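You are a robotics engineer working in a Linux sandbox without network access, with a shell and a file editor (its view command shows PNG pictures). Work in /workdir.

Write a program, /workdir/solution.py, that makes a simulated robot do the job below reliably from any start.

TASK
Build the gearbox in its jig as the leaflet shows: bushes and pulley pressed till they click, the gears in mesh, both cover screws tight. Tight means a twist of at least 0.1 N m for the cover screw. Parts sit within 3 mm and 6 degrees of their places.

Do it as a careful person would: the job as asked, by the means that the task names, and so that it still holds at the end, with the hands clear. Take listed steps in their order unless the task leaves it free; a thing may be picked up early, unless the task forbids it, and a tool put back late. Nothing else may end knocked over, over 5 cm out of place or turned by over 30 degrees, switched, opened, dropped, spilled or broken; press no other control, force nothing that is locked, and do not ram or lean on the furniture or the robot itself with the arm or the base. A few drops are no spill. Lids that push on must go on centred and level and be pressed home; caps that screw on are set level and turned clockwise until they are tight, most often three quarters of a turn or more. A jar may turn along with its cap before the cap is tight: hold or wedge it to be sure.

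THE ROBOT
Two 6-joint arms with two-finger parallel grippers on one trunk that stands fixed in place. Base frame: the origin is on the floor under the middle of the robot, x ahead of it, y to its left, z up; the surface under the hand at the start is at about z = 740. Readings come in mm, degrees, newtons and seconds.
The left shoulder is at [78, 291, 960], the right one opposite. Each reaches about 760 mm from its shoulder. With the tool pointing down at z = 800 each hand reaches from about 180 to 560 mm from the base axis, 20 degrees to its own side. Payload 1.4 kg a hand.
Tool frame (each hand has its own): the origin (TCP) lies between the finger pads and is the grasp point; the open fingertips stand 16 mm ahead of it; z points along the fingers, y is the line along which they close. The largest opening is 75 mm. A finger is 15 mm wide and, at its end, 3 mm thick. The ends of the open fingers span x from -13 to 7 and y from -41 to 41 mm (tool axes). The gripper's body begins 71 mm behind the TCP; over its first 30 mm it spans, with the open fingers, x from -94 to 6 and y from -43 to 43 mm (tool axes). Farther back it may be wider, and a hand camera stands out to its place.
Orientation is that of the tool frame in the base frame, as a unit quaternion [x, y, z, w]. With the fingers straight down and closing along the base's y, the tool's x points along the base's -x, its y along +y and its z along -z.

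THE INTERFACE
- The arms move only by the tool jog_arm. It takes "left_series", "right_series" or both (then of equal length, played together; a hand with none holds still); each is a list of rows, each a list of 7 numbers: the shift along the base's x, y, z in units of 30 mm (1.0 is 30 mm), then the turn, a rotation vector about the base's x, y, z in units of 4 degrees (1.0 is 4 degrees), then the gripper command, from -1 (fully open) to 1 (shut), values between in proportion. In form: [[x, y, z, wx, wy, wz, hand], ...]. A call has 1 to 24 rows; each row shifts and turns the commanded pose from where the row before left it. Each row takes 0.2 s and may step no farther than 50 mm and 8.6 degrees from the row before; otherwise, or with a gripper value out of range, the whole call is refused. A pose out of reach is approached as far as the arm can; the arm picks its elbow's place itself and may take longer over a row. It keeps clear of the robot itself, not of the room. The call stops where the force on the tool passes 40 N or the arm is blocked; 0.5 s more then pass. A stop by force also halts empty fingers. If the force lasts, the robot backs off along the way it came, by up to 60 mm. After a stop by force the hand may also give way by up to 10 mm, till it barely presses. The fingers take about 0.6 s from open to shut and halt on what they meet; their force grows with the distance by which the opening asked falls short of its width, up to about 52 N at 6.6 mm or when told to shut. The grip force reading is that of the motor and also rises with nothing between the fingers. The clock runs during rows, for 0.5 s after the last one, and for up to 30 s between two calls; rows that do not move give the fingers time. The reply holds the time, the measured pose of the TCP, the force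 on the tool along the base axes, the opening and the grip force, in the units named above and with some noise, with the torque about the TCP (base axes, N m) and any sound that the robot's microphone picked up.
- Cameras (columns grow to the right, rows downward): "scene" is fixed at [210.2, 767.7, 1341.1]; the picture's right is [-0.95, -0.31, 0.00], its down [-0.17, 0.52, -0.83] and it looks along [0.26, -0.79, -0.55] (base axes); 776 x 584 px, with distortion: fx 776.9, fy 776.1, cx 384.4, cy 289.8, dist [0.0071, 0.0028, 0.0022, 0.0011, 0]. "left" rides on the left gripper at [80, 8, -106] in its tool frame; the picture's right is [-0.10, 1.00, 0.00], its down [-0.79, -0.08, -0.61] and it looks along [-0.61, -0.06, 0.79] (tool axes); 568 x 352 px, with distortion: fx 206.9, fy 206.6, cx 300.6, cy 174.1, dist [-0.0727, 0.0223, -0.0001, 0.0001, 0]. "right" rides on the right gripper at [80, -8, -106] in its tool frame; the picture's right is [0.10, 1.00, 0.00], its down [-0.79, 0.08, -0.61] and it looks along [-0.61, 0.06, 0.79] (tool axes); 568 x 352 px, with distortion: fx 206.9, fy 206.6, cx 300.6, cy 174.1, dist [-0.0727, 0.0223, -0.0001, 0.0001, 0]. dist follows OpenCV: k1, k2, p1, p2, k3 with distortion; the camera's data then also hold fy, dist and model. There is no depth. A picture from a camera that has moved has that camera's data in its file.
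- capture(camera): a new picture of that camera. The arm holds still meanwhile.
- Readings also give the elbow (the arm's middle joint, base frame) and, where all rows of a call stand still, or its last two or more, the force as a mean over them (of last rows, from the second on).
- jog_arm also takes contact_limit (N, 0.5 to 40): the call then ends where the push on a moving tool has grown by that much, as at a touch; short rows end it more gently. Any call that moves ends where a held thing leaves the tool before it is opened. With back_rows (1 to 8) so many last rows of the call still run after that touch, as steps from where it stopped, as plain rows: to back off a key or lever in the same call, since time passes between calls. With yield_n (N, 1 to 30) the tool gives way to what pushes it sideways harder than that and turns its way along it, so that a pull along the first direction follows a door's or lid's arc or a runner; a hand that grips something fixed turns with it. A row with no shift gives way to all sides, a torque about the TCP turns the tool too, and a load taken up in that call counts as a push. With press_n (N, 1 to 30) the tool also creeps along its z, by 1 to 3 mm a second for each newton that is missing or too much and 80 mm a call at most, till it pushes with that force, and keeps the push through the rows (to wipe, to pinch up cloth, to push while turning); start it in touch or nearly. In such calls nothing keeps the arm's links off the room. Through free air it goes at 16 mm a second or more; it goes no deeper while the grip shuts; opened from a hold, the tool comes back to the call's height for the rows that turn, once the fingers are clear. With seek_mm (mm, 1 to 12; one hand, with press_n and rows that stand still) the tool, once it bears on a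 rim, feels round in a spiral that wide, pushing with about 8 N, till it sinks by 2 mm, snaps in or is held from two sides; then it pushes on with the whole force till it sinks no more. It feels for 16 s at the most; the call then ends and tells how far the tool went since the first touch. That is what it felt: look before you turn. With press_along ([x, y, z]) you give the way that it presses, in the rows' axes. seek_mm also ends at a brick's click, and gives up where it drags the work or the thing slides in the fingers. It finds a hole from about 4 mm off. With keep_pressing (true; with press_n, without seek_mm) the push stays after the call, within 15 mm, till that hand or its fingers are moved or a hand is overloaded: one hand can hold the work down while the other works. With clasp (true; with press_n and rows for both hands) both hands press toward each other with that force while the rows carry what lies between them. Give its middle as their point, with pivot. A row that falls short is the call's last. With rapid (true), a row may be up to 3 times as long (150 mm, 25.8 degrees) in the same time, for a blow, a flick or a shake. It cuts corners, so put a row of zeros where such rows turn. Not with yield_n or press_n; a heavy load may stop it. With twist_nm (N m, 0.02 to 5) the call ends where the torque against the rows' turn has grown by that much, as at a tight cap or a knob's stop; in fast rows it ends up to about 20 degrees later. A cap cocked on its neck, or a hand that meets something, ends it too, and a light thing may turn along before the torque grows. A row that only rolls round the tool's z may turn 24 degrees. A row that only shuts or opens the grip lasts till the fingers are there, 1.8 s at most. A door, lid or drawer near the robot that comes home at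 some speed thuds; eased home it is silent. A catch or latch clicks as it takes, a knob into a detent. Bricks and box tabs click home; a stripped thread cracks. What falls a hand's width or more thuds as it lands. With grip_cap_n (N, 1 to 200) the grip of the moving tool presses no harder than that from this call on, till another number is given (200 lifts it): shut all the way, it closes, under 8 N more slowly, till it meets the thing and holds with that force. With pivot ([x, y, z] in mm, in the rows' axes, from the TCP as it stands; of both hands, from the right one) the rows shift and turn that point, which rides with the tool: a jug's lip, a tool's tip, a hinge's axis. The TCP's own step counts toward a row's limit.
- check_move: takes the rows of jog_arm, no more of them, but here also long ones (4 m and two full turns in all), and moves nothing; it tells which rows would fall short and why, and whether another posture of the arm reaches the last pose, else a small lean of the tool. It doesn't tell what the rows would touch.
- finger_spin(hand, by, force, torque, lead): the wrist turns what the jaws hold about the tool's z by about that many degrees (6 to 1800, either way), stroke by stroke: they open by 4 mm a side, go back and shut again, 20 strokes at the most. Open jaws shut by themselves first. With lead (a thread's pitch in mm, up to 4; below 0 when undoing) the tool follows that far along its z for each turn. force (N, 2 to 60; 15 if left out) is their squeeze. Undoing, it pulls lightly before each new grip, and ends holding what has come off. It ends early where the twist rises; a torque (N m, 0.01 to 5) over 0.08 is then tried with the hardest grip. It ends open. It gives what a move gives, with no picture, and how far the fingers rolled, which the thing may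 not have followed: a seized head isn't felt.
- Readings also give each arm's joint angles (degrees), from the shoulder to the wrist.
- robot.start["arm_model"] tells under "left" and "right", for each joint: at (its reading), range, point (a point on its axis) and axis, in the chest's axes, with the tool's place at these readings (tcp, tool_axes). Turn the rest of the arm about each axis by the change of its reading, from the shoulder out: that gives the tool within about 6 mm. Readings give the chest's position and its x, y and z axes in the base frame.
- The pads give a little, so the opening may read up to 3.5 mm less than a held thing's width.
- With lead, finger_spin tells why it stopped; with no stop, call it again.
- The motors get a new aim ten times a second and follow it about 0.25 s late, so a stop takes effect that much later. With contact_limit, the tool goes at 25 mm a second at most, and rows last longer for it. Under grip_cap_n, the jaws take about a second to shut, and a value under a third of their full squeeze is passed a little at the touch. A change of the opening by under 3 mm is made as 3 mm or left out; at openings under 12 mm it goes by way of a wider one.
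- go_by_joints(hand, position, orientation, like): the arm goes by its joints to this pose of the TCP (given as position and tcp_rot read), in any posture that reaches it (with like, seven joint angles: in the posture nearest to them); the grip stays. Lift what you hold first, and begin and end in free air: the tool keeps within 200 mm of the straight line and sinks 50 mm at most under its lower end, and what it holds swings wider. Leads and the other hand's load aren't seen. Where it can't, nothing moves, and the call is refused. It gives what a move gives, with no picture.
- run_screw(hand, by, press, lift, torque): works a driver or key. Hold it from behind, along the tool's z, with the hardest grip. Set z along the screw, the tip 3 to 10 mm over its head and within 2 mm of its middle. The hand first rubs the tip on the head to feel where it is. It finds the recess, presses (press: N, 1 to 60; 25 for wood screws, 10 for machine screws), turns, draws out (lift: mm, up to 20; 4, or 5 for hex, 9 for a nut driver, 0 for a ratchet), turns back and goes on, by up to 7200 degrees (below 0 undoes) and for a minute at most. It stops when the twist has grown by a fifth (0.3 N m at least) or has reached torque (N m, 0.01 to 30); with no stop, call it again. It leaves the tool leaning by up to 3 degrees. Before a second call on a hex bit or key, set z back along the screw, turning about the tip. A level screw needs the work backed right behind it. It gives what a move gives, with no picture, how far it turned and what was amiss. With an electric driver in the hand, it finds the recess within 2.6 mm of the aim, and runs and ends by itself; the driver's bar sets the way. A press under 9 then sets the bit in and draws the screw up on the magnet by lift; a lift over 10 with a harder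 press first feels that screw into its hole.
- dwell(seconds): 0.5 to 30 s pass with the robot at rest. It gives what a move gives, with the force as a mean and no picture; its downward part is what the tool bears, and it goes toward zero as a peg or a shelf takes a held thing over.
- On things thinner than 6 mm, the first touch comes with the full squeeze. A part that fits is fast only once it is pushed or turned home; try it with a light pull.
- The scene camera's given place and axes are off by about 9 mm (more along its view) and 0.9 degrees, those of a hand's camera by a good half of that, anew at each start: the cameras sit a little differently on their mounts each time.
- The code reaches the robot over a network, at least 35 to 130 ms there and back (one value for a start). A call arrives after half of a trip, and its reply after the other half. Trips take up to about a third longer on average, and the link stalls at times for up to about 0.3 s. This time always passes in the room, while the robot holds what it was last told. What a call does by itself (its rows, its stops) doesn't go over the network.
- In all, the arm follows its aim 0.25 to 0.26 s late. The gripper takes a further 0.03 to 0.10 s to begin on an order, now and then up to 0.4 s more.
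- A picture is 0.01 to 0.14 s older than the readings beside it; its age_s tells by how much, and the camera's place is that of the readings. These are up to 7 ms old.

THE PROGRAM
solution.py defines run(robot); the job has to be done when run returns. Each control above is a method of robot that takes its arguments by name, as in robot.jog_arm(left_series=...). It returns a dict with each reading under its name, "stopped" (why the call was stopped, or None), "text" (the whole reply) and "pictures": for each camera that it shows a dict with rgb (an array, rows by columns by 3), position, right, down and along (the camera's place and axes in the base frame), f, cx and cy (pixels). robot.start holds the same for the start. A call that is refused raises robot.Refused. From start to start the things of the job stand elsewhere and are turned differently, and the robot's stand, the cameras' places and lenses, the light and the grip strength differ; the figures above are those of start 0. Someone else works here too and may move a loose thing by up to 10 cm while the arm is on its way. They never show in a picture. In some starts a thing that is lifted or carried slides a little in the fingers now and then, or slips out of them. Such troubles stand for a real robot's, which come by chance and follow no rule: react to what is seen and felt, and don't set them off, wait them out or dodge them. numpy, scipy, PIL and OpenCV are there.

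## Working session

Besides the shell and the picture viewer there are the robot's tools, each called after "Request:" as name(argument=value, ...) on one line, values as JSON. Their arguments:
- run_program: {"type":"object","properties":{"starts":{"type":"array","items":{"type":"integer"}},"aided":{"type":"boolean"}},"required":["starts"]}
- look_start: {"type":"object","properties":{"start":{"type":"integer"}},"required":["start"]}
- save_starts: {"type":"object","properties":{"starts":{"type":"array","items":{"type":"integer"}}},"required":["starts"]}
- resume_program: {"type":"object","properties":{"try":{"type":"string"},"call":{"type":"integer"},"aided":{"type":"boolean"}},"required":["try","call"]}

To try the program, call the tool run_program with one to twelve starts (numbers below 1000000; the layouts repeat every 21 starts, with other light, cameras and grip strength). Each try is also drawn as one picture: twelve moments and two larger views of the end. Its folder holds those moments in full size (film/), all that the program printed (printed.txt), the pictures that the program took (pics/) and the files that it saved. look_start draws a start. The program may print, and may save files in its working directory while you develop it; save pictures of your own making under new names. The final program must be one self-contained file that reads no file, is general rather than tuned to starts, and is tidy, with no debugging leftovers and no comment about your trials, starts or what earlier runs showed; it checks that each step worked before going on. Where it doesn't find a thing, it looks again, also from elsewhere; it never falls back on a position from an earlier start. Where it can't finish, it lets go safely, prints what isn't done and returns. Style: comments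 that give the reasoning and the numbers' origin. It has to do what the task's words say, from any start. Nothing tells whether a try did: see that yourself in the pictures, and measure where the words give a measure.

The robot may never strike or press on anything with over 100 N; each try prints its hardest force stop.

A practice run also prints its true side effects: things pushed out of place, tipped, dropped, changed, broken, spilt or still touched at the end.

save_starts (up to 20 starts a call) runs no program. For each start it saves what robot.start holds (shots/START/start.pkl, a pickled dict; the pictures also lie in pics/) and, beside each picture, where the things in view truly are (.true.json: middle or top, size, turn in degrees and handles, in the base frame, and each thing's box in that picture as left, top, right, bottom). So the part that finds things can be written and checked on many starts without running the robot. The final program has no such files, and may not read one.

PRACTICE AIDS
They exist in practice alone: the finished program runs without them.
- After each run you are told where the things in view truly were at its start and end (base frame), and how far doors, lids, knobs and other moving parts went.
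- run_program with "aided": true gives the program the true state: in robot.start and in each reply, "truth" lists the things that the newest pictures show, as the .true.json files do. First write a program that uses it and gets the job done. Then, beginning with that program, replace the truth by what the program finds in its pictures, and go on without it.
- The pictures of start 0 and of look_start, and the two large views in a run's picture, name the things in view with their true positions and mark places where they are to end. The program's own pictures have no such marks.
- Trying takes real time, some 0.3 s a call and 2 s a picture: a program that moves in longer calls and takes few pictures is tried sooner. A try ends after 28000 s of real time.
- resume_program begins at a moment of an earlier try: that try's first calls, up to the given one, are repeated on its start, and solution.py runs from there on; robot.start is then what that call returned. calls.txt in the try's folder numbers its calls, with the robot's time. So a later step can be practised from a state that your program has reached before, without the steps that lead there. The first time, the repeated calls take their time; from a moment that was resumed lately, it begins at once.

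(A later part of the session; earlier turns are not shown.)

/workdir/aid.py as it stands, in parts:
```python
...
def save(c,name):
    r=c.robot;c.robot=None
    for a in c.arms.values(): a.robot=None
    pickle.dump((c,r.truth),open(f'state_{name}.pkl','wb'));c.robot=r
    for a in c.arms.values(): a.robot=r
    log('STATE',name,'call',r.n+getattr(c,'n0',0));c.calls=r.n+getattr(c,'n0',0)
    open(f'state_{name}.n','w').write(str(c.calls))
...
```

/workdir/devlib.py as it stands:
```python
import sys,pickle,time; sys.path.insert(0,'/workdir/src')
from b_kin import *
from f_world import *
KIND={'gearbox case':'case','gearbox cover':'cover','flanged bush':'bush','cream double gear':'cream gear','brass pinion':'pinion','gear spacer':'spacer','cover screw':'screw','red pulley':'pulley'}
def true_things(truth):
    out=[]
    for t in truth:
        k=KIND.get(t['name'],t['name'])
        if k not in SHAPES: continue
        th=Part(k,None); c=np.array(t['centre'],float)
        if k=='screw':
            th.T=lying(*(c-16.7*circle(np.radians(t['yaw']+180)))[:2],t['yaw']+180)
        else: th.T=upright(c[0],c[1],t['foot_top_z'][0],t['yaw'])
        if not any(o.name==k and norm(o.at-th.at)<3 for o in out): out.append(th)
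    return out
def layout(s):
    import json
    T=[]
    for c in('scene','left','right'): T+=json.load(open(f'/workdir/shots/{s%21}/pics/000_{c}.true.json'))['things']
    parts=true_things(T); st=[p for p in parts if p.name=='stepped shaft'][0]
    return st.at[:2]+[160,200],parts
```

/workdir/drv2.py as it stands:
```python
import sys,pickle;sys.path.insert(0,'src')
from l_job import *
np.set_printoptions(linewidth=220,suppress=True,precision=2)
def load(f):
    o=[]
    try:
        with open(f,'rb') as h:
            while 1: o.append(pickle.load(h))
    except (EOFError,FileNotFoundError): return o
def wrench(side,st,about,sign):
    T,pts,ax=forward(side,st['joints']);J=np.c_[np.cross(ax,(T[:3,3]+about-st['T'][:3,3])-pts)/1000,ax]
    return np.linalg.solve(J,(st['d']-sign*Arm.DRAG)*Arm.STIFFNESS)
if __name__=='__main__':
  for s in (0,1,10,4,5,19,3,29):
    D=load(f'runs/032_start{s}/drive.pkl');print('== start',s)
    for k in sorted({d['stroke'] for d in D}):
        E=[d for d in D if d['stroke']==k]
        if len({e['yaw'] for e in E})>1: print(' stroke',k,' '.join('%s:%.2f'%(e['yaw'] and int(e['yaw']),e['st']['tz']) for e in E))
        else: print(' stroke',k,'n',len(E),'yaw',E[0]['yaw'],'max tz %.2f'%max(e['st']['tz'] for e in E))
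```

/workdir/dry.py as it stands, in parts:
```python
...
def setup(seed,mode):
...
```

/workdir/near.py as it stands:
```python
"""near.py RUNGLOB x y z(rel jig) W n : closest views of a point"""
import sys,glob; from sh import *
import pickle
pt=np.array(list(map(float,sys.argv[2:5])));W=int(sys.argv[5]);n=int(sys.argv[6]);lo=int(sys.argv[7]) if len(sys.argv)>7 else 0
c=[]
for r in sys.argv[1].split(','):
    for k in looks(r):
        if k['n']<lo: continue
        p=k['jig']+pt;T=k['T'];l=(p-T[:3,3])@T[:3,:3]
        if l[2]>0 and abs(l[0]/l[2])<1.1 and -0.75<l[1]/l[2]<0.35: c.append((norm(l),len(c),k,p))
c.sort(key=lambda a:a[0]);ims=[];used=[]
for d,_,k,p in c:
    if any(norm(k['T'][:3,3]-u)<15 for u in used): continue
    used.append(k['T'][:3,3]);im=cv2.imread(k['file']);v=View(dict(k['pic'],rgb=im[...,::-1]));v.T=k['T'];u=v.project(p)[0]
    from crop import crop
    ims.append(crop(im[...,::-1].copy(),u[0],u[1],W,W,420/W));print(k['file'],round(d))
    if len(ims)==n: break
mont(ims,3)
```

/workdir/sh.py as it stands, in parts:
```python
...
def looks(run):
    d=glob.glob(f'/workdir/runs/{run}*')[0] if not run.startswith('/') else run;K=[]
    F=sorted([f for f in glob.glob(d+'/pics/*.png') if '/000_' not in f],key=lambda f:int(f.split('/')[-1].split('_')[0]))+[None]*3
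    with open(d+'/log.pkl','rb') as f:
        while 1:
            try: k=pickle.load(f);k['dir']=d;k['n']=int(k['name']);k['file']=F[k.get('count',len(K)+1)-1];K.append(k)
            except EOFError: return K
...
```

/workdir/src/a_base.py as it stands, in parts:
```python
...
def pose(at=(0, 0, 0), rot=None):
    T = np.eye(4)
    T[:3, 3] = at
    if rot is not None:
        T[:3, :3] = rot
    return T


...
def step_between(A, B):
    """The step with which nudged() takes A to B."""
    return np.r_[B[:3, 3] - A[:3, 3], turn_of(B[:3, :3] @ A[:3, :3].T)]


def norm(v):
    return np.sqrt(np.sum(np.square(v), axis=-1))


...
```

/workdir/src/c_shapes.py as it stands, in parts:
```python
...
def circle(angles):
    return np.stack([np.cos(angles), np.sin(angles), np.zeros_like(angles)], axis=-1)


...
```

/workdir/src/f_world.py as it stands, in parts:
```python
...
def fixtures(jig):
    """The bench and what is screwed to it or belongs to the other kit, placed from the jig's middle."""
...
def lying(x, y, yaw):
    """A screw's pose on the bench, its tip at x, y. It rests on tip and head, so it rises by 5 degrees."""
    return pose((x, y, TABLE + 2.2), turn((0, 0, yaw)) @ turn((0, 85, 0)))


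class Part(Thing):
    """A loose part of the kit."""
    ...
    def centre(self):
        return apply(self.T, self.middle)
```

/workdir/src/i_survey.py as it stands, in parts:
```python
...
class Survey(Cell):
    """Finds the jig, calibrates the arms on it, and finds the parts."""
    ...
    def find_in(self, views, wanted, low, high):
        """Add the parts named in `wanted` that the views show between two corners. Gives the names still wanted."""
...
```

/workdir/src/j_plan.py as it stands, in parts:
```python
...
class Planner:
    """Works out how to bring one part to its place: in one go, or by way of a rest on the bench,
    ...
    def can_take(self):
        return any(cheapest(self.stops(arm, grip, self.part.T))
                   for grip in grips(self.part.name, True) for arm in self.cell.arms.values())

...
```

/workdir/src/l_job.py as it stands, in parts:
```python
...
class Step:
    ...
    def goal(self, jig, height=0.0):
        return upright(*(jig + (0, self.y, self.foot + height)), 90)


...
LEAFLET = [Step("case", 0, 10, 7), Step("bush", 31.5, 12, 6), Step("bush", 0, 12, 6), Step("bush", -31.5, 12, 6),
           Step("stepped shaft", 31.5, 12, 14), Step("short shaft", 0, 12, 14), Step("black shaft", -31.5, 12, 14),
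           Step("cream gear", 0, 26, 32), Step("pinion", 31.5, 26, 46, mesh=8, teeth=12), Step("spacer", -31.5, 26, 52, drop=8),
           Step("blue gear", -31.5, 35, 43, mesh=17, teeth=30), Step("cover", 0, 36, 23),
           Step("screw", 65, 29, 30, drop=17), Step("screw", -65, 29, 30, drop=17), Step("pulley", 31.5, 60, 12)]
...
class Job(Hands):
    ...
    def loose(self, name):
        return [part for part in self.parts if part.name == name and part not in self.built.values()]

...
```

```bash
cd /workdir; cat > drv3.py <<'EOF'
from drv2 import *
for s in (5,19,3,29):
    D=load(f'runs/032_start{s}/tests.pkl');print('== start',s,len(D))
    for d in D:
        a,b=d['a'],d['b'];sg=np.sign(b['joints']-a['joints'])
        w=wrench(d['side'],b,d['head'],sg)
        print('p%2d dx%4.1f F%.1f tw%.2f yaw %s h%5.1f op %.1f->%.1f g%.0f turned %3.0f tz %5.2f->%5.2f defl %.2f d6 %.2f %s'%(d['p'],d['dx'],d['F'],d['tw'],d['before'],step_between(d['A'],a['T'])[2],a['opening'],b['opening'],a['grip'],-step_between(a['T'],b['T'])[5],a['tz'],b['tz'],-w[5],b['d'][5],(b['stopped'] or '')[28:70]))
EOF
python drv3.py
```

```text
== start 5 20
p45 dx 0.0 F3.0 tw0.15 yaw -53.0 h -0.0 op 9.5->9.5 g53 turned  29 tz  0.03-> 0.22 defl 0.61 d6 -1.04 
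p45 dx 0.0 F3.0 tw0.11 yaw -53.0 h  0.1 op 9.5->9.0 g53 turned  19 tz  0.02->-0.02 defl -0.19 d6 -0.10 : the torque grew by the amount asked; the
p45 dx-2.5 F5.0 tw0.00 yaw -53.0 h -0.4 op 9.2->0.0 g53 turned  25 tz -0.02-> 0.07 defl -0.20 d6 -0.09 : the force on the tool passed its limit a
p45 dx 0.0 F5.0 tw0.00 yaw -53.0 h -0.8 op 9.5->9.0 g53 turned  29 tz -0.04-> 0.28 defl 0.70 d6 -1.03 
p45 dx 0.0 F1.5 tw0.00 yaw -60.0 h  0.5 op 9.5->9.0 g53 turned  29 tz  0.03-> 0.12 defl 0.60 d6 -0.94 
p15 dx 0.0 F3.0 tw0.15 yaw -61.0 h  0.1 op 9.2->9.0 g53 turned  28 tz  0.03->-0.01 defl -0.18 d6 -0.07 : the torque grew by the amount asked; the
p15 dx-2.5 F5.0 tw0.00 yaw -63.0 h -0.5 op 9.0->9.0 g53 turned  30 tz  0.02-> 0.04 defl 0.25 d6 -0.73 
p15 dx 0.0 F1.5 tw0.00 yaw -71.0 h -0.9 op 9.2->9.0 g53 turned  28 tz  0.02-> 0.13 defl 0.41 d6 -1.65 
p15 dx 0.0 F3.0 tw0.08 yaw -94.0 h -0.9 op 9.0->9.0 g53 turned  18 tz -0.01->-0.04 defl -0.04 d6 -0.30 : the torque grew by the amount asked; the
p15 dx 2.5 F1.5 tw0.00 yaw -94.0 h  0.4 op 9.2->9.0 g53 turned  28 tz  0.04-> 0.20 defl 0.41 d6 -1.98 
p30 dx 0.0 F3.0 tw0.11 yaw -94.0 h  0.2 op 9.2->9.0 g53 turned   2 tz  0.00->-0.06 defl 0.14 d6 -0.40 : the torque grew by the amount asked; the
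p30 dx 0.0 F3.0 tw0.08 yaw -94.0 h -0.1 op 9.2->9.5 g53 turned   3 tz -0.01->-0.08 defl 0.07 d6 -0.39 : the torque grew by the amount asked; the
p30 dx-2.5 F5.0 tw0.00 yaw -94.0 h -0.4 op 9.0->9.0 g53 turned  29 tz  0.01-> 0.18 defl 0.60 d6 -1.01 
p30 dx-2.5 F1.5 tw0.00 yaw -97.0 h  0.4 op 9.0->8.8 g53 turned  29 tz  0.06-> 0.17 defl 0.69 d6 -0.89 
p30 dx 2.5 F5.0 tw0.00 yaw -97.0 h -0.2 op 9.0->0.0 g53 turned  30 tz -0.01-> 0.02 defl -0.09 d6 -0.27 : the held thing left the tool; the comman
p 0 dx 2.5 F1.5 tw0.00 yaw -97.0 h -0.2 op 9.5->9.0 g53 turned  29 tz -0.05-> 0.07 defl 6.09 d6 -0.87 
p 0 dx 0.0 F1.5 tw0.00 yaw -98.0 h -0.2 op 9.5->9.0 g52 turned  29 tz  0.01-> 0.11 defl 6.06 d6 -0.84 
p 0 dx-2.5 F5.0 tw0.00 yaw -98.0 h -1.0 op 9.5->9.0 g53 turned  29 tz -0.04-> 0.05 defl 3.51 d6 -1.06 
p 0 dx 0.0 F3.0 tw0.11 yaw -99.0 h -1.3 op 9.5->9.5 g53 turned   2 tz -0.02->-0.05 defl -1.58 d6 0.18 : the torque grew by the amount asked; the
p 0 dx 2.5 F5.0 tw0.00 yaw -98.0 h -0.8 op 9.5->9.5 g53 turned  29 tz  0.03-> 0.01 defl 1.95 d6 -1.24 
== start 19 19
p45 dx 2.5 F5.0 tw0.00 yaw 35.0 h-22.2 op 0.0->0.0 g40 turned  29 tz -0.00-> 0.09 defl 0.48 d6 -0.71 
p45 dx 0.0 F3.0 tw0.15 yaw 35.0 h-15.0 op 0.0->0.0 g46 turned  29 tz  0.00-> 0.02 defl 0.59 d6 -0.30 
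p45 dx 2.5 F1.5 tw0.00 yaw 36.0 h -7.8 op 9.5->9.4 g60 turned  29 tz -0.00-> 0.15 defl 0.60 d6 -0.57 
p45 dx-2.5 F1.5 tw0.00 yaw 35.0 h -7.0 op 0.0->0.0 g42 turned  30 tz  0.01-> 0.06 defl 0.51 d6 0.36 
p45 dx 0.0 F3.0 tw0.11 yaw 35.0 h-16.5 op 0.0->0.0 g46 turned  29 tz -0.01-> 0.04 defl 0.53 d6 -0.32 
p15 dx 2.5 F1.5 tw0.00 yaw 35.0 h -1.0 op 9.5->9.4 g60 turned  29 tz -0.00-> 0.14 defl 0.29 d6 -1.38 
p15 dx 0.0 F3.0 tw0.15 yaw 35.0 h -7.4 op 9.8->9.6 g61 turned   3 tz  0.02->-0.07 defl -0.04 d6 -0.39 : the torque grew by the amount asked; the
p15 dx 0.0 F3.0 tw0.11 yaw 36.0 h -9.8 op 9.8->9.6 g60 turned   2 tz  0.01->-0.01 defl -0.03 d6 -0.47 : the torque grew by the amount asked; the
p15 dx 0.0 F1.5 tw0.00 yaw 36.0 h -3.9 op 9.5->9.4 g60 turned  29 tz -0.01-> 0.20 defl 0.28 d6 -1.12 
p15 dx 0.0 F3.0 tw0.08 yaw 35.0 h -9.9 op 9.6->9.6 g60 turned   2 tz  0.00->-0.08 defl 0.01 d6 -0.45 : the torque grew by the amount asked; the
p 0 dx-2.5 F1.5 tw0.00 yaw 36.0 h -1.3 op 9.5->9.4 g60 turned  29 tz -0.09-> 0.08 defl 0.16 d6 -0.79 
p 0 dx 0.0 F3.0 tw0.08 yaw 35.0 h -4.1 op 9.5->9.5 g60 turned   1 tz -0.06->-0.07 defl 0.65 d6 -0.55 : the torque grew by the amount asked; the
p 0 dx 0.0 F1.5 tw0.00 yaw 36.0 h -3.7 op 9.5->9.4 g60 turned  29 tz -0.00-> 0.14 defl 0.16 d6 -1.25 
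p 0 dx 2.5 F5.0 tw0.00 yaw 35.0 h-11.7 op 9.4->9.4 g60 turned  28 tz -0.02-> 0.15 defl 0.20 d6 -1.26 
p 0 dx 0.0 F5.0 tw0.00 yaw 35.0 h-15.9 op 9.2->9.0 g60 turned  29 tz -0.06-> 0.11 defl 0.10 d6 -0.89 
p30 dx 0.0 F3.0 tw0.11 yaw 35.0 h-13.5 op 4.5->0.0 g60 turned   9 tz -0.01->-0.05 defl -0.09 d6 -0.41 : the held thing left the tool; the comman
p30 dx 0.0 F5.0 tw0.00 yaw 35.0 h-19.2 op 0.0->0.0 g46 turned  29 tz -0.00->-0.01 defl 0.11 d6 -0.27 
p30 dx-2.5 F1.5 tw0.00 yaw 35.0 h -5.5 op 9.5->9.4 g60 turned  29 tz -0.04-> 0.19 defl 0.34 d6 -0.87 
p30 dx 0.0 F1.5 tw0.00 yaw 35.0 h -5.7 op 9.5->9.4 g60 turned  29 tz -0.00-> 0.10 defl 0.29 d6 -1.08 
== start 3 21
p45 dx 0.0 F5.0 tw0.00 yaw -39.0 h -0.6 op 9.4->9.0 g59 turned  29 tz  0.03-> 0.27 defl -0.17 d6 -1.12 
p45 dx 0.0 F3.0 tw0.11 yaw -40.0 h -0.3 op 9.4->9.2 g59 turned   2 tz -0.06->-0.14 defl 0.01 d6 -0.34 : the torque grew by the amount asked; the
p45 dx-2.5 F1.5 tw0.00 yaw -39.0 h  0.4 op 9.2->0.0 g59 turned  23 tz  0.02-> 0.02 defl 0.18 d6 -0.26 : the force on the tool passed its limit a
p45 dx 0.0 F1.5 tw0.00 yaw -39.0 h  0.1 op 9.4->9.4 g59 turned  29 tz -0.01-> 0.13 defl 0.19 d6 -1.01 
p45 dx-2.5 F5.0 tw0.00 yaw -47.0 h -0.9 op 9.4->8.8 g59 turned  30 tz  0.01-> 0.10 defl 0.21 d6 -0.58 
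p45 dx 2.5 F1.5 tw0.00 yaw -55.0 h  0.3 op 8.8->0.0 g59 turned  20 tz  0.03->-0.03 defl 0.17 d6 -0.39 : the held thing left the tool; the comman
p45 dx 0.0 F3.0 tw0.08 yaw -55.0 h -0.2 op 9.4->9.4 g59 turned   1 tz  0.06->-0.06 defl -0.08 d6 -0.45 : the torque grew by the amount asked; the
p30 dx 2.5 F5.0 tw0.00 yaw -55.0 h -0.3 op 9.4->9.2 g59 turned  30 tz  0.06-> 0.15 defl 0.21 d6 -0.55 
p30 dx 0.0 F1.5 tw0.00 yaw -61.0 h  0.1 op 9.2->9.2 g59 turned  29 tz  0.05-> 0.01 defl 0.04 d6 -0.49 
p30 dx 0.0 F5.0 tw0.00 yaw -62.0 h -0.7 op 9.2->9.2 g59 turned  30 tz  0.03-> 0.07 defl 0.19 d6 -0.44 
p30 dx-2.5 F5.0 tw0.00 yaw -62.0 h -0.1 op 9.0->9.2 g58 turned  29 tz  0.08-> 0.08 defl 0.28 d6 -0.74 
p30 dx 0.0 F3.0 tw0.08 yaw -63.0 h  0.2 op 9.2->9.0 g59 turned   0 tz  0.04-> 0.02 defl -0.12 d6 -0.49 : the torque grew by the amount asked; the
p30 dx 2.5 F1.5 tw0.00 yaw -63.0 h  1.0 op 9.2->9.2 g59 turned  29 tz  0.07-> 0.08 defl 0.30 d6 -0.66 
p30 dx 0.0 F3.0 tw0.15 yaw -63.0 h  0.1 op 9.2->9.0 g59 turned   3 tz  0.00-> 0.01 defl -0.21 d6 -0.24 : the torque grew by the amount asked; the
p15 dx-2.5 F1.5 tw0.00 yaw -67.0 h  0.4 op 9.0->9.0 g59 turned  30 tz  0.06-> 0.00 defl 0.04 d6 -0.69 
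p15 dx 2.5 F1.5 tw0.00 yaw -68.0 h  0.4 op 9.0->9.0 g59 turned  29 tz  0.04-> 0.09 defl 0.28 d6 -1.18 
p15 dx 0.0 F3.0 tw0.11 yaw -68.0 h -0.2 op 8.8->8.8 g59 turned   2 tz -0.05->-0.00 defl -0.07 d6 -0.20 : the torque grew by the amount asked; the
p15 dx 0.0 F3.0 tw0.15 yaw -70.0 h -0.1 op 9.0->9.0 g59 turned   4 tz  0.01->-0.01 defl -0.06 d6 -0.15 : the torque grew by the amount asked; the
p15 dx 0.0 F5.0 tw0.00 yaw -70.0 h -0.6 op 9.0->9.2 g59 turned  29 tz -0.03-> 0.13 defl 0.23 d6 -0.96 
p15 dx-2.5 F5.0 tw0.00 yaw -71.0 h -0.4 op 8.8->9.2 g59 turned  29 tz -0.02-> 0.15 defl 0.19 d6 -1.00 
p15 dx 2.5 F5.0 tw0.00 yaw -71.0 h -0.8 op 9.4->0.0 g59 turned  30 tz  0.01-> 0.04 defl 0.10 d6 -0.18 : the held thing left the tool; the comman
== start 29 21
p45 dx 0.0 F3.0 tw0.11 yaw -16.0 h  1.2 op 9.4->9.0 g59 turned   2 tz  0.07->-0.00 defl -0.11 d6 -0.46 ): the torque grew by the amount asked; th
p45 dx 0.0 F5.0 tw0.00 yaw -16.0 h  0.9 op 9.4->9.0 g59 turned  30 tz  0.01-> 0.18 defl 0.37 d6 -0.65 
p45 dx 2.5 F1.5 tw0.00 yaw -16.0 h  1.3 op 9.0->0.0 g59 turned  20 tz  0.05-> 0.06 defl 0.13 d6 -0.49 ): the held thing left the tool; the comma
p45 dx 0.0 F3.0 tw0.08 yaw -17.0 h  1.0 op 9.4->9.4 g59 turned   1 tz -0.00->-0.02 defl -0.02 d6 -0.57 ): the torque grew by the amount asked; th
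p45 dx 0.0 F1.5 tw0.00 yaw -16.0 h  1.7 op 9.0->0.0 g59 turned  30 tz  0.09-> 0.03 defl 0.14 d6 -0.58 ): the held thing left the tool; the comma
p45 dx 0.0 F3.0 tw0.15 yaw -17.0 h  1.3 op 9.4->9.4 g59 turned   3 tz  0.07->-0.12 defl 0.09 d6 -0.58 ): the torque grew by the amount asked; th
p30 dx 0.0 F5.0 tw0.00 yaw -19.0 h  0.7 op 9.4->9.0 g58 turned  30 tz  0.02-> 0.10 defl 0.09 d6 -0.61 
p30 dx-2.5 F5.0 tw0.00 yaw -26.0 h  0.9 op 9.0->9.0 g59 turned  29 tz  0.05-> 0.17 defl 0.32 d6 -1.56 
p30 dx 0.0 F3.0 tw0.08 yaw -52.0 h  1.1 op 9.4->9.4 g59 turned   1 tz -0.03->-0.05 defl -0.02 d6 -0.60 ): the torque grew by the amount asked; th
p30 dx-2.5 F1.5 tw0.00 yaw -51.0 h  1.4 op 9.4->9.0 g59 turned  29 tz -0.01-> 0.09 defl 0.19 d6 -1.10 
p30 dx 0.0 F1.5 tw0.00 yaw -53.0 h  1.5 op 9.4->9.0 g59 turned  29 tz  0.01-> 0.30 defl 0.15 d6 -1.27 
p 0 dx 0.0 F1.5 tw0.00 yaw -53.0 h  0.5 op 9.4->9.4 g59 turned  28 tz  0.04-> 0.25 defl 0.27 d6 -1.74 
p 0 dx 2.5 F1.5 tw0.00 yaw -53.0 h  0.4 op 9.4->9.4 g59 turned  28 tz -0.01-> 0.21 defl 0.28 d6 -1.44 
p 0 dx 0.0 F3.0 tw0.15 yaw -53.0 h  0.0 op 9.4->9.4 g59 turned   2 tz  0.03->-0.03 defl 0.70 d6 -0.67 ): the torque grew by the amount asked; th
p 0 dx 0.0 F3.0 tw0.08 yaw -53.0 h  0.0 op 9.4->9.4 g60 turned   1 tz -0.02->-0.04 defl 0.23 d6 -0.49 ): the torque grew by the amount asked; th
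p 0 dx-2.5 F1.5 tw0.00 yaw -53.0 h -0.1 op 9.4->9.0 g58 turned  29 tz  0.02-> 0.09 defl 0.17 d6 -1.13 
p15 dx 0.0 F3.0 tw0.08 yaw -55.0 h  1.3 op 9.4->9.4 g59 turned   1 tz -0.00->-0.04 defl 0.03 d6 -0.43 ): the torque grew by the amount asked; th
p15 dx-2.5 F5.0 tw0.00 yaw -54.0 h  0.4 op 9.4->9.0 g59 turned  29 tz  0.01-> 0.09 defl -0.06 d6 -0.89 
p15 dx 2.5 F5.0 tw0.00 yaw -56.0 h  0.7 op 9.4->9.0 g59 turned  29 tz -0.02-> 0.12 defl -0.02 d6 -0.93 
p15 dx 0.0 F3.0 tw0.11 yaw -57.0 h  1.0 op 9.0->9.4 g59 turned   1 tz  0.03->-0.06 defl 0.03 d6 -0.39 ): the torque grew by the amount asked; th
p15 dx 0.0 F3.0 tw0.15 yaw -57.0 h  0.9 op 9.0->9.4 g59 turned   5 tz  0.04->-0.06 defl 0.04 d6 -0.35 ): the torque grew by the amount asked; th
```

```bash
cd /workdir
cat > pl4.py <<'EOF'
"""which screw axes can be taken, early (all parts lying) or late (gearbox standing)"""
import sys;from dry import *
for seed in range(int(sys.argv[1]),21,2):
    j=setup(seed,'real')
    for p in j.loose('screw'):
        c=p.centre;keep=p.T;row=''
        earlier=LEAFLET[:12];then=[t for t in j.things if t.name not in {o.name for o in earlier}]+[Part(o.name,o.goal(j.jig)) for o in earlier]
        for y in range(0,360,20):
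            p.T=lying(*(c-16.7*circle(np.radians(y)))[:2],y)
            row+='.' if Planner(j,p,then).can_take() else 'e' if Planner(j,p).can_take() else 'X'
        p.T=keep;print(seed,(c-j.jig)[:2].round(),[int(norm((c-b)[:2])) for b in BASES.values()],row,flush=True)
EOF
for k in 0 1; do OMP_NUM_THREADS=1 timeout 570 python pl4.py $k > d$k.txt 2>&1 & done; wait; cat d0.txt d1.txt | sort -n | grep -v "\.\{18\}"; sed -n 60,100p dry.py
```

```text
0 [86. -4.] [624, 657] eeeeeeeeeeeeeeeeee
1 [-64.  28.] [544, 563] XXXX...........XXX
7 [-137. -163.] [654, 400] ...........XXXXXX.
8 [-176. -160.] [578, 266] ...............X..
9 [ -20. -276.] [744, 460] .X........X...X...
9 [ 73. -83.] [678, 590] .Xee.XeeeeXee.XXe.
11 [  -5. -262.] [743, 475] ..X...............
11 [121. -18.] [684, 659] XeXXXX.Xeee.XXXXXX
13 [  50. -203.] [772, 531] ..X...XX...X......
14 [65. 15.] [672, 582] .eeeeeeXXXXXXeeeee
15 [  43. -212.] [704, 538] .XX...XX..XX...XX.
15 [  70. -278.] [769, 553] X....X...X....X...
16 [66. 79.] [658, 675] eXXXeeXXXXXXXeeXXX
17 [ -20. -163.] [664, 416] ...........XXXXXX.
18 [-100. -241.] [738, 429] ..XXXXXX...X......
20 [  70. -289.] [847, 599] XX..XX...XX..XXX..
        for p in sorted(parts,key=lambda p:-p.reach):
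            if p.name in RACK: continue
            while 1:
                P=pool.get(p.name,pool['x']);c,y=P[g.integers(len(P))];c=c+jig+g.normal(0,12,2);y=y+g.normal(0,8) if p.reach>60 else g.uniform(0,360)
                p.T=lying(*(c-16.7*circle(np.radians(y))[:2]),y) if p.name=='screw' else upright(*c,TABLE,y);sk=apply(p.T,p.skin)
                if min(norm(c-b[:2]) for b in BASES.values())<690 and c[0]>283 and sk[:,0].min()>jig[0]-238 and c[0]<jig[0]+132 and c[1]>jig[1]-290 and min(gap_to(sk,o).min() for o in done)>15 and min(gap_to(sk,fx[k]).min() for k in('jig','rack','holder','other kit'))>8: break
            done.append(p)
    j.parts=parts
    x=max([g.uniform(115,165)]+[(apply(p.T,p.skin)[:,0].max()-jig[0]+15) for p in parts if -250<p.at[1]-jig[1]<190])
    fx['leaflet']=Thing('leaflet',[sheet(-1,-215,215)],upright(jig[0]+x,jig[1]-25,TABLE,0))
    for arm in j.arms.values():
        c=arm.calibration;c.values[0]+=g.normal(0,1,6)*[.4,.6,.6,2.5,1.5,2];c.values[3,:3]+=g.normal(0,1,3)*[3,2.5,4]+[3.5*c.values[0,3],0,0];c.values[4,:3]+=g.normal(0,1,3)*[3,3.5,5];arm.note(j.robot.start)
    return j
if __name__=='__main__':
  for seed in range(int(sys.argv[1]),int(sys.argv[2])):
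    j=setup(seed,sys.argv[3]);j.verbose=len(sys.argv)>4;t=time.process_time()
    import io,contextlib
    with contextlib.redirect_stdout(sys.stdout if j.verbose else io.StringIO()): j.build()
    print(seed,'L%d'%(seed%21),'OK' if len(j.built)==15 else 'FAIL','|'.join(j.out),'t%.0f short%d cpu%.0f'%(j.robot.t,j.robot.short,time.process_time()-t),flush=True)
```

```bash
cd /workdir; cat runs/031_start13/log.txt | cut -c1-170 | head -40; grep -h "LOST\|FAILED\|slid?" runs/032_start*/log.txt | cut -c1-150; cat t_find.py | head -40; cat sh.py
```

```text
jig [541.5 -49.  740. ] 450 557 #0 t0 cpu1
look right 360 400 [ 9.1 15.7 -2.3 -4.9  0.5 -0.1] True 360
look left 408 451 [-9.1  8.8  0.  -2.9  0.2  4.4] True 408
look left 490 537 [ 0.6 -0.1 -1.4 -0.2  0.7  0. ] False 490
look left 601 636 [ 1.2  1.3  0.1  0.  -0.1 -0.1] False 601
look left 618 640 [ 1.5  0.6 -0.2 -0.1 -0.  -0. ] False 618
leaflet 161.5 17.0 -3.0
look right 130 146 [-1.8  0.9 -0.3  0.1  0.1  0. ] False 130
END calls 108 pics 49 t 202.3 cpu 18.5 MB 365
slid? 0.55 [-0.5 -0.1 -0.9  0.   4.1 -0. ]
slid? 0.39 [ 0.7 -0.2  1.5 -0.  -4.  -0.1]
LOST the cover is no longer where it was #89 t144 cpu18
slid? 0.26 [-1.2 -0.1 -1.7  0.  -7.9 -0. ]
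slid? 0.5 [ 0.9  0.5 -1.  -0.1  4.1  0.1]
slid? 0.44 [ 4.   0.3  3.4 -0.1 -2.   0. ]
slid? 0.36 [ 3.9 -0.2  3.6  0.1 -2.  -0.1]
slid? 0.27 [ 0.9  0.   2.4 -0.   6.   0. ]
slid? 0.29 [-0.6  0.1 -0.5 -0.  -0.1 -0. ]
slid? 0.33 [ 3.   0.1  6.5 -0.  14.   0. ]
slid? 0.42 [-1.9 -0.1 -3.6  0.  14.  -0. ]
LOST the screw slipped out of the fingers #118 t200 cpu27
FAILED no hand can bring the screw to its place
FAILED no hand can bring the screw to its place
FAILED no hand can bring the screw to its place
FAILED no hand can bring the screw to its place
FAILED no hand can bring the screw to its place
slid? 0.57 [ 2.   0.1 -3.  -0.  12.  -0. ]
slid? 0.37 [ 3.5  0.1  3.7 -0.  -4.   0. ]
slid? 0.35 [  0.8   0.1   6.1  -0.  -16.    0. ]
slid? 0.35 [  0.8   0.1   6.   -0.  -15.9   0. ]
slid? 0.5 [ 3.9 -0.   3.7  0.  -6.  -0. ]
slid? 0.52 [-10.5   0.8   6.5  -0.4 -13.4   0.2]
slid? 0.25 [-10.2   0.7  12.3  -0.5 -15.8   0.2]
slid? 0.34 [-10.6   0.7  11.   -0.4 -15.7   0.2]
slid? 0.28 [ -9.3  -0.2  12.3  -0.  -15.5  -0. ]
slid? 0.3 [-13.7   0.    6.1  -0.1 -16.    0. ]
slid? 0.58 [ 3.2  0.1  3.1 -0.  -3.9  0. ]
slid? 0.4 [ -4.7   0.2  15.2  -0.2 -15.7   0.1]
slid? 0.35 [ -3.3  -0.2  13.8  -0.  -13.8  -0. ]
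slid? 0.48 [ -0.2  -0.8  12.2   0.3 -10.7  -0.3]
slid? 0.41 [ -0.7  -0.6  12.9   0.3 -11.3  -0.2]
slid? 0.45 [ -0.8  -0.8  12.9   0.4 -11.3  -0.3]
slid? 0.46 [ -0.8  -1.   12.8   0.4 -11.3  -0.4]
slid? 0.44 [ -1.2  -1.1  13.    0.6 -11.5  -0.5]
slid? 0.44 [ -0.7  -1.   12.2   0.5 -11.1  -0.4]
slid? 0.37 [ -3.4  -0.8  14.2   0.3 -13.8  -0.3]
slid? 0.35 [ -3.3  -0.6  14.1   0.2 -13.7  -0.2]
slid? 0.44 [ 0.2 -0.   0.6  0.  -2.   0. ]
slid? 0.31 [ 0.2  0.4  0.9  0.  -3.9  0.1]
slid? 0.15 [ 6.7 -0.1  5.2  0.  -4.  -0. ]
slid? 0.28 [ 3.6 -0.1  3.5  0.  -4.  -0. ]
slid? 0.71 [-14.2  -0.8   6.3   0.2 -15.5  -0.2]
LOST the case is no longer where it was #58 t102 cpu13
slid? 0.48 [ 0.4  0.1  0.4  0.1 -1.9  0.1]
slid? 0.47 [-0.7  0.1 -0.8  0.   4.   0. ]
slid? 0.41 [ 2.4 -0.1  2.8 -0.  -8.  -0. ]
slid? 0.22 [ -7.4   0.4  11.8  -0.1 -14.6   0.1]
slid? 0.26 [-11.2  -0.1  10.    0.1 -16.2  -0.1]
FAILED the screw lies the other way round
FAILED no hand can bring the screw to its place
FAILED no hand can bring the screw to its place
FAILED no hand can bring the screw to its place
FAILED no hand can bring the screw to its place
FAILED no hand can bring the screw to its place
"""offline test of jig finding (40 starts) and part finding (run 007 views)"""
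from views import *
from fake import Fake
from i_survey import *
if 'jig' in sys.argv:
  for s in range(40):
    c=Survey(Fake(s));o=[];c.tell=lambda *a:o.append(a);c.glimpses=lambda:[(View(c.robot.start['pictures']['scene']),spread_of(shift=(12,12,12),turns=(1,1,1)))]
    try: c.find_jig()
    except Failed: print('FAIL',end=' ')
    print(s,(o[0][1][:2]-layout(s)[0]).round(),o[0][2:],end=' | ')
else:
  V=all_views()
  for s in(0,1,19,5):
    ds=[d for d in V if d['s']==s];ds=ds[::max(1,len(ds)//16)];c=Survey(Fake(s));c.fixtures=fixtures(ds[0]['jig']);c.parts=[Part(n,pose(c.jig+at)) for n,at in RACK.items()];vs=[]
    if 'v' in sys.argv: c.tell=print
    for d in ds:
        v=mk(d);v.hands=[Thing('hand',hand_solids(d['side'],d['opening'],False),d['T']@inverse(camera_mount(d['side'])))];vs.append(v)
    t=time.process_time();w=c.find_in(vs,[n for n,(k,*_) in KIT.items() for _ in range(k)],*(c.jig[:2]+OUR_SIDE));print(s,len(vs),'missing',w,'%.1fs'%(time.process_time()-t))
    print([(p.name,min([p.centre-q.centre for q in ds[0]['parts'] if q.name==p.name],key=norm)[:2].round(1).tolist()) for p in c.parts[3:]])
"""sh.py RUNDIRPREFIX call,call,.. [w] [lines] [cols] : the looks nearest to these calls, with the model's outline -> v/a.png"""
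import sys,glob,pickle; sys.path.insert(0,'/workdir/src')
from l_job import *
from PIL import Image
def looks(run):
    d=glob.glob(f'/workdir/runs/{run}*')[0] if not run.startswith('/') else run;K=[]
    F=sorted([f for f in glob.glob(d+'/pics/*.png') if '/000_' not in f],key=lambda f:int(f.split('/')[-1].split('_')[0]))+[None]*3
    with open(d+'/log.pkl','rb') as f:
        while 1:
            try: k=pickle.load(f);k['dir']=d;k['n']=int(k['name']);k['file']=F[k.get('count',len(K)+1)-1];K.append(k)
            except EOFError: return K
def mk(k):
    p=dict(k['pic']);p['rgb']=np.array(Image.open(k['file']).convert('RGB'));v=View(p,k['side']);v.T=k['T'].copy()
    v.hands=[Thing('h',hand_solids(k['side'],k['opening'],False),v.T@inverse(k['mount']))];return v
def overlay(k,w=200,s=3.2,centre=None,lines=True,gamma=.65):
    v=mk(k);parts=[Part(n,T) for n,T in k['parts']];fx=list(fixtures(k['jig'][:2]).values())
    c=v.project(apply(v.hands[0].T,(0,0,14)) if centre is None else centre)[0] if w<560 else np.array([284,176])
    h=w*.7 if w<560 else 352;off=c-[w/2,h/2]
    im=cv2.warpAffine((255*(v.rgb/255.)**gamma).astype(np.uint8),np.array([[s,0,(.5-off[0])*s-.5],[0,s,(.5-off[1])*s-.5]]),(int(w*s),int(h*s)),flags=cv2.INTER_CUBIC)
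    if lines:
        e=Edges(v,parts+fx[1:4],parts+fx+v.hands,2.5)
        for p in (e.pixels-off+.5)*s-.5: cv2.circle(im,tuple(np.rint(p*16).astype(int)),14,(0,255,255),-1,16,4)
    cv2.putText(im,k['name'],(5,18),0,.6,(255,255,255),2)
    return im
def mont(ims,cols,f='/workdir/v/a.png'):
    ims=ims+[ims[0]*0]*(-len(ims)%cols);Image.fromarray(np.vstack([np.hstack(ims[i:i+cols]) for i in range(0,len(ims),cols)])).save(f)
if __name__=='__main__':
    K=looks(sys.argv[1]);w=float(sys.argv[3]) if len(sys.argv)>3 else 200;cols=int(sys.argv[5]) if len(sys.argv)>5 else 2
    mont([overlay(min(K,key=lambda k:abs(k['n']-n)),w,1300/cols/w,lines=len(sys.argv)<5 or sys.argv[4]=='1') for n in eval('['+sys.argv[2]+']')],cols)
```

```bash
cd /workdir; cat > resurvey.py <<'EOF'
"""resurvey.py RUN first last: part search offline on the looks of a run (by index)"""
import sys;from sh import *
K=looks(sys.argv[1])[int(sys.argv[2]):int(sys.argv[3])]
c=Survey.__new__(Survey);c.fixtures=fixtures(K[0]['jig'][:2]);c.parts=[Part(n,pose(c.jig+at)) for n,at in RACK.items()];c.keep_off=[]
np.set_printoptions(precision=2,suppress=True);c.tell=lambda *a: print(*a) if a[1] in sys.argv[4:] else 0
vs=[mk(k) for k in K]
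print('missing',c.find_in(vs,[n for n,(k,*_) in KIT.items() for _ in range(k)],*(c.jig[:2]+OUR_SIDE)))
print([(p.name,p.centre[:2].round().tolist()) for p in c.parts[3:]])
EOF
python resurvey.py 031_start13 0 24 screw; python near.py 031_start13 591.5 -252 744 110 6; cp v/a.png v/b.png; python near.py 031_start13 317.5 -228 744 110 6; python - <<'EOF'
from PIL import Image
a,b=Image.open('/workdir/v/a.png'),Image.open('/workdir/v/b.png');c=Image.new('RGB',(max(a.width,b.width),a.height+b.height));c.paste(b,(0,0));c.paste(a,(0,b.height));c.thumbnail((1300,1300));c.save('/workdir/v/a.png')
EOF
```

```text
candidate screw [ 589.51 -252.19  743.5 ] 1.99 3 [0.69 0.44]
candidate screw [369.12 266.84 743.5 ] 0.94 3 [0.19 0.29]
candidate screw [ 357.51 -357.74  743.5 ] 0.51 3 [0.13 0.17]
candidate screw [416.25 266.79 743.5 ] 0.47 3 [0.2  0.19]
candidate screw [ 506.77 -358.09  743.5 ] 0.4 3 [0.07 0.05]
missing ['pinion', 'screw']
[('case', [386.0, 141.0]), ('cover', [509.0, 159.0]), ('blue gear', [411.0, -118.0]), ('cream gear', [422.0, 11.0]), ('pulley', [630.0, 72.0]), ('spacer', [340.0, -134.0]), ('bush', [629.0, -12.0]), ('bush', [321.0, 114.0]), ('bush', [357.0, 27.0]), ('screw', [592.0, -252.0])]Traceback (most recent call last):
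  File "/workdir/near.py", line 18, in <module>
    mont(ims,3)
    ~~~~^^^^^^^
  File "/workdir/sh.py", line 26, in mont
    ims=ims+[ims[0]*0]*(-len(ims)%cols);Image.fromarray(np.vstack([np.hstack(ims[i:i+cols]) for i in range(0,len(ims),cols)])).save(f)
             ~~~^^^
IndexError: list index out of range
Traceback (most recent call last):
  File "/workdir/near.py", line 18, in <module>
    mont(ims,3)
    ~~~~^^^^^^^
  File "/workdir/sh.py", line 26, in mont
    ims=ims+[ims[0]*0]*(-len(ims)%cols);Image.fromarray(np.vstack([np.hstack(ims[i:i+cols]) for i in range(0,len(ims),cols)])).save(f)
             ~~~^^^
IndexError: list index out of range
```

View /workdir/v/a.png

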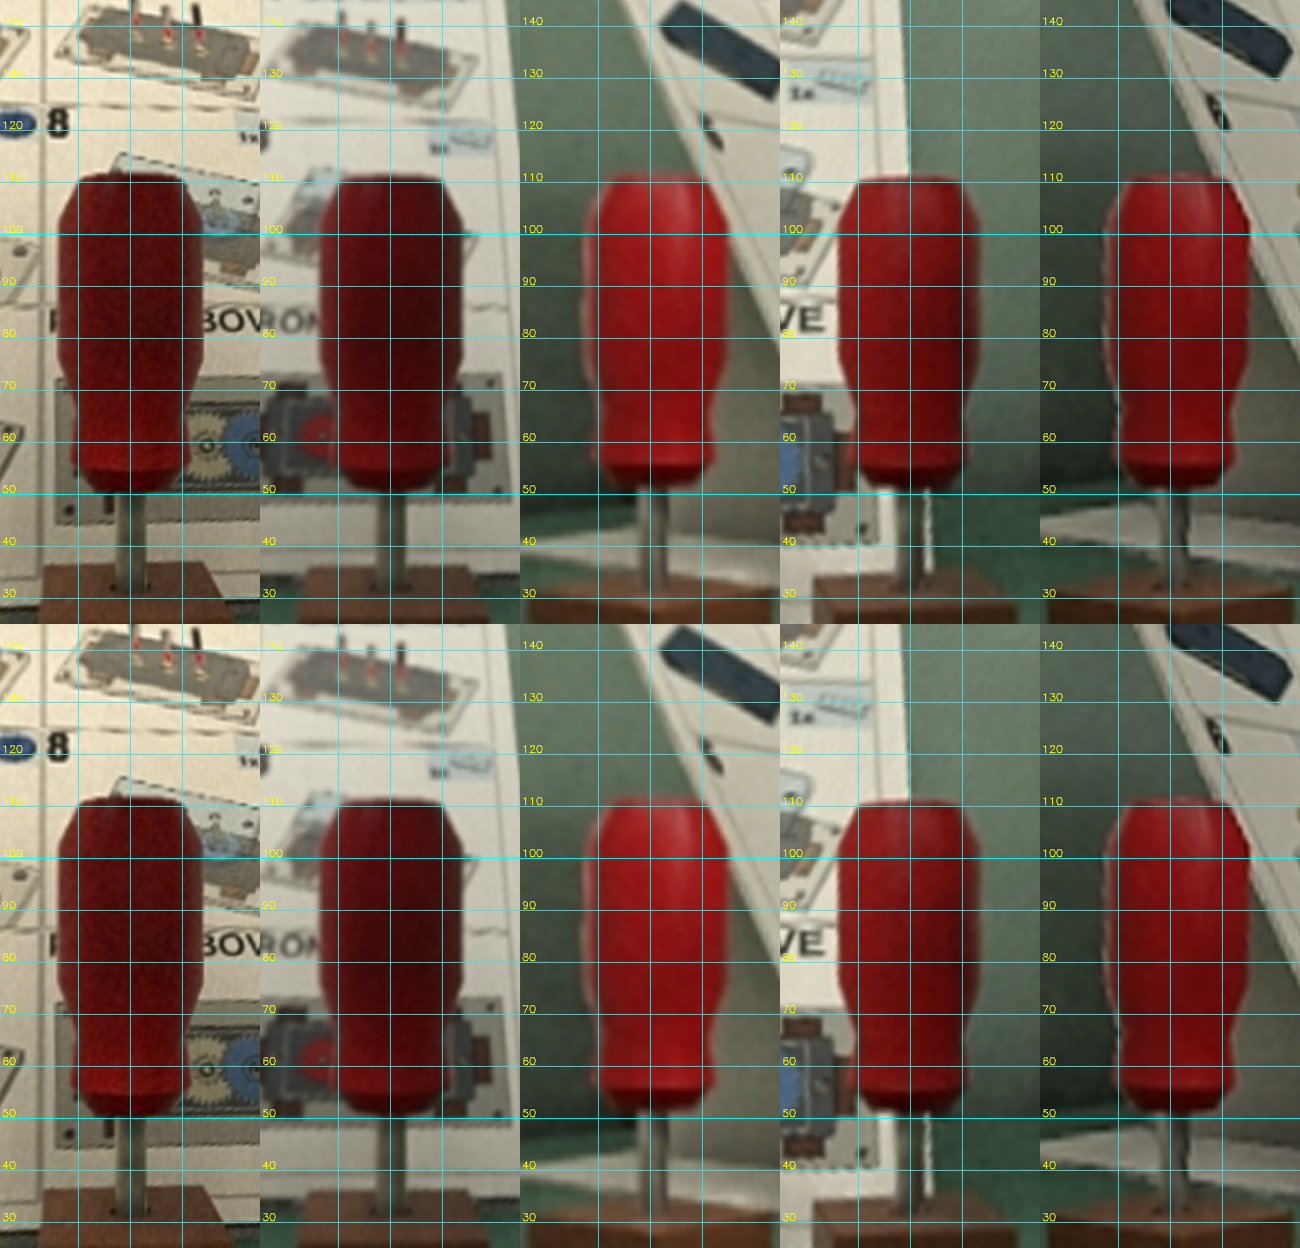

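```bash
cd /workdir; cat near.py; python - <<'EOF'
from sh import *
K=looks('031_start13');print(len(K),K[0]['jig'])
T={}
for k in K:
    for t in k['truth'] or []:
        if t['name'] in('cover screw','brass pinion','flanged bush'): T.setdefault((t['name'],tuple(np.round(t['centre'][:2]))),k['n'])
print(T)
EOF
```

```text
"""near.py RUNGLOB x y z(rel jig) W n : closest views of a point"""
import sys,glob; from sh import *
import pickle
pt=np.array(list(map(float,sys.argv[2:5])));W=int(sys.argv[5]);n=int(sys.argv[6]);lo=int(sys.argv[7]) if len(sys.argv)>7 else 0
c=[]
for r in sys.argv[1].split(','):
    for k in looks(r):
        if k['n']<lo: continue
        p=k['jig']+pt;T=k['T'];l=(p-T[:3,3])@T[:3,:3]
        if l[2]>0 and abs(l[0]/l[2])<1.1 and -0.75<l[1]/l[2]<0.35: c.append((norm(l),len(c),k,p))
c.sort(key=lambda a:a[0]);ims=[];used=[]
for d,_,k,p in c:
    if any(norm(k['T'][:3,3]-u)<15 for u in used): continue
    used.append(k['T'][:3,3]);im=cv2.imread(k['file']);v=View(dict(k['pic'],rgb=im[...,::-1]));v.T=k['T'];u=v.project(p)[0]
    from crop import crop
    ims.append(crop(im[...,::-1].copy(),u[0],u[1],W,W,420/W));print(k['file'],round(d))
    if len(ims)==n: break
mont(ims,3)
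49 [541.5 -49.  740. ]
{('brass pinion', (np.float64(633.0), np.float64(-308.0))): 3, ('flanged bush', (np.float64(355.0), np.float64(16.0))): 3, ('flanged bush', (np.float64(320.0), np.float64(102.0))): 3, ('flanged bush', (np.float64(627.0), np.float64(-23.0))): 3, ('cover screw', (np.float64(590.0), np.float64(-263.0))): 3, ('cover screw', (np.float64(316.0), np.float64(-239.0))): 3, ('flanged bush', (np.float64(360.0), np.float64(-8.0))): 71, ('flanged bush', (np.float64(369.0), np.float64(-55.0))): 73}
```

```bash
cd /workdir; python near.py 031_start13 -224 -179 4 110 6
```

```text
/workdir/runs/031_start13/pics/058_right.png 216
/workdir/runs/031_start13/pics/125_right.png 239
/workdir/runs/031_start13/pics/081_right.png 243
/workdir/runs/031_start13/pics/083_right.png 321
/workdir/runs/031_start13/pics/113_left.png 324
/workdir/runs/031_start13/pics/086_right.png 341
```

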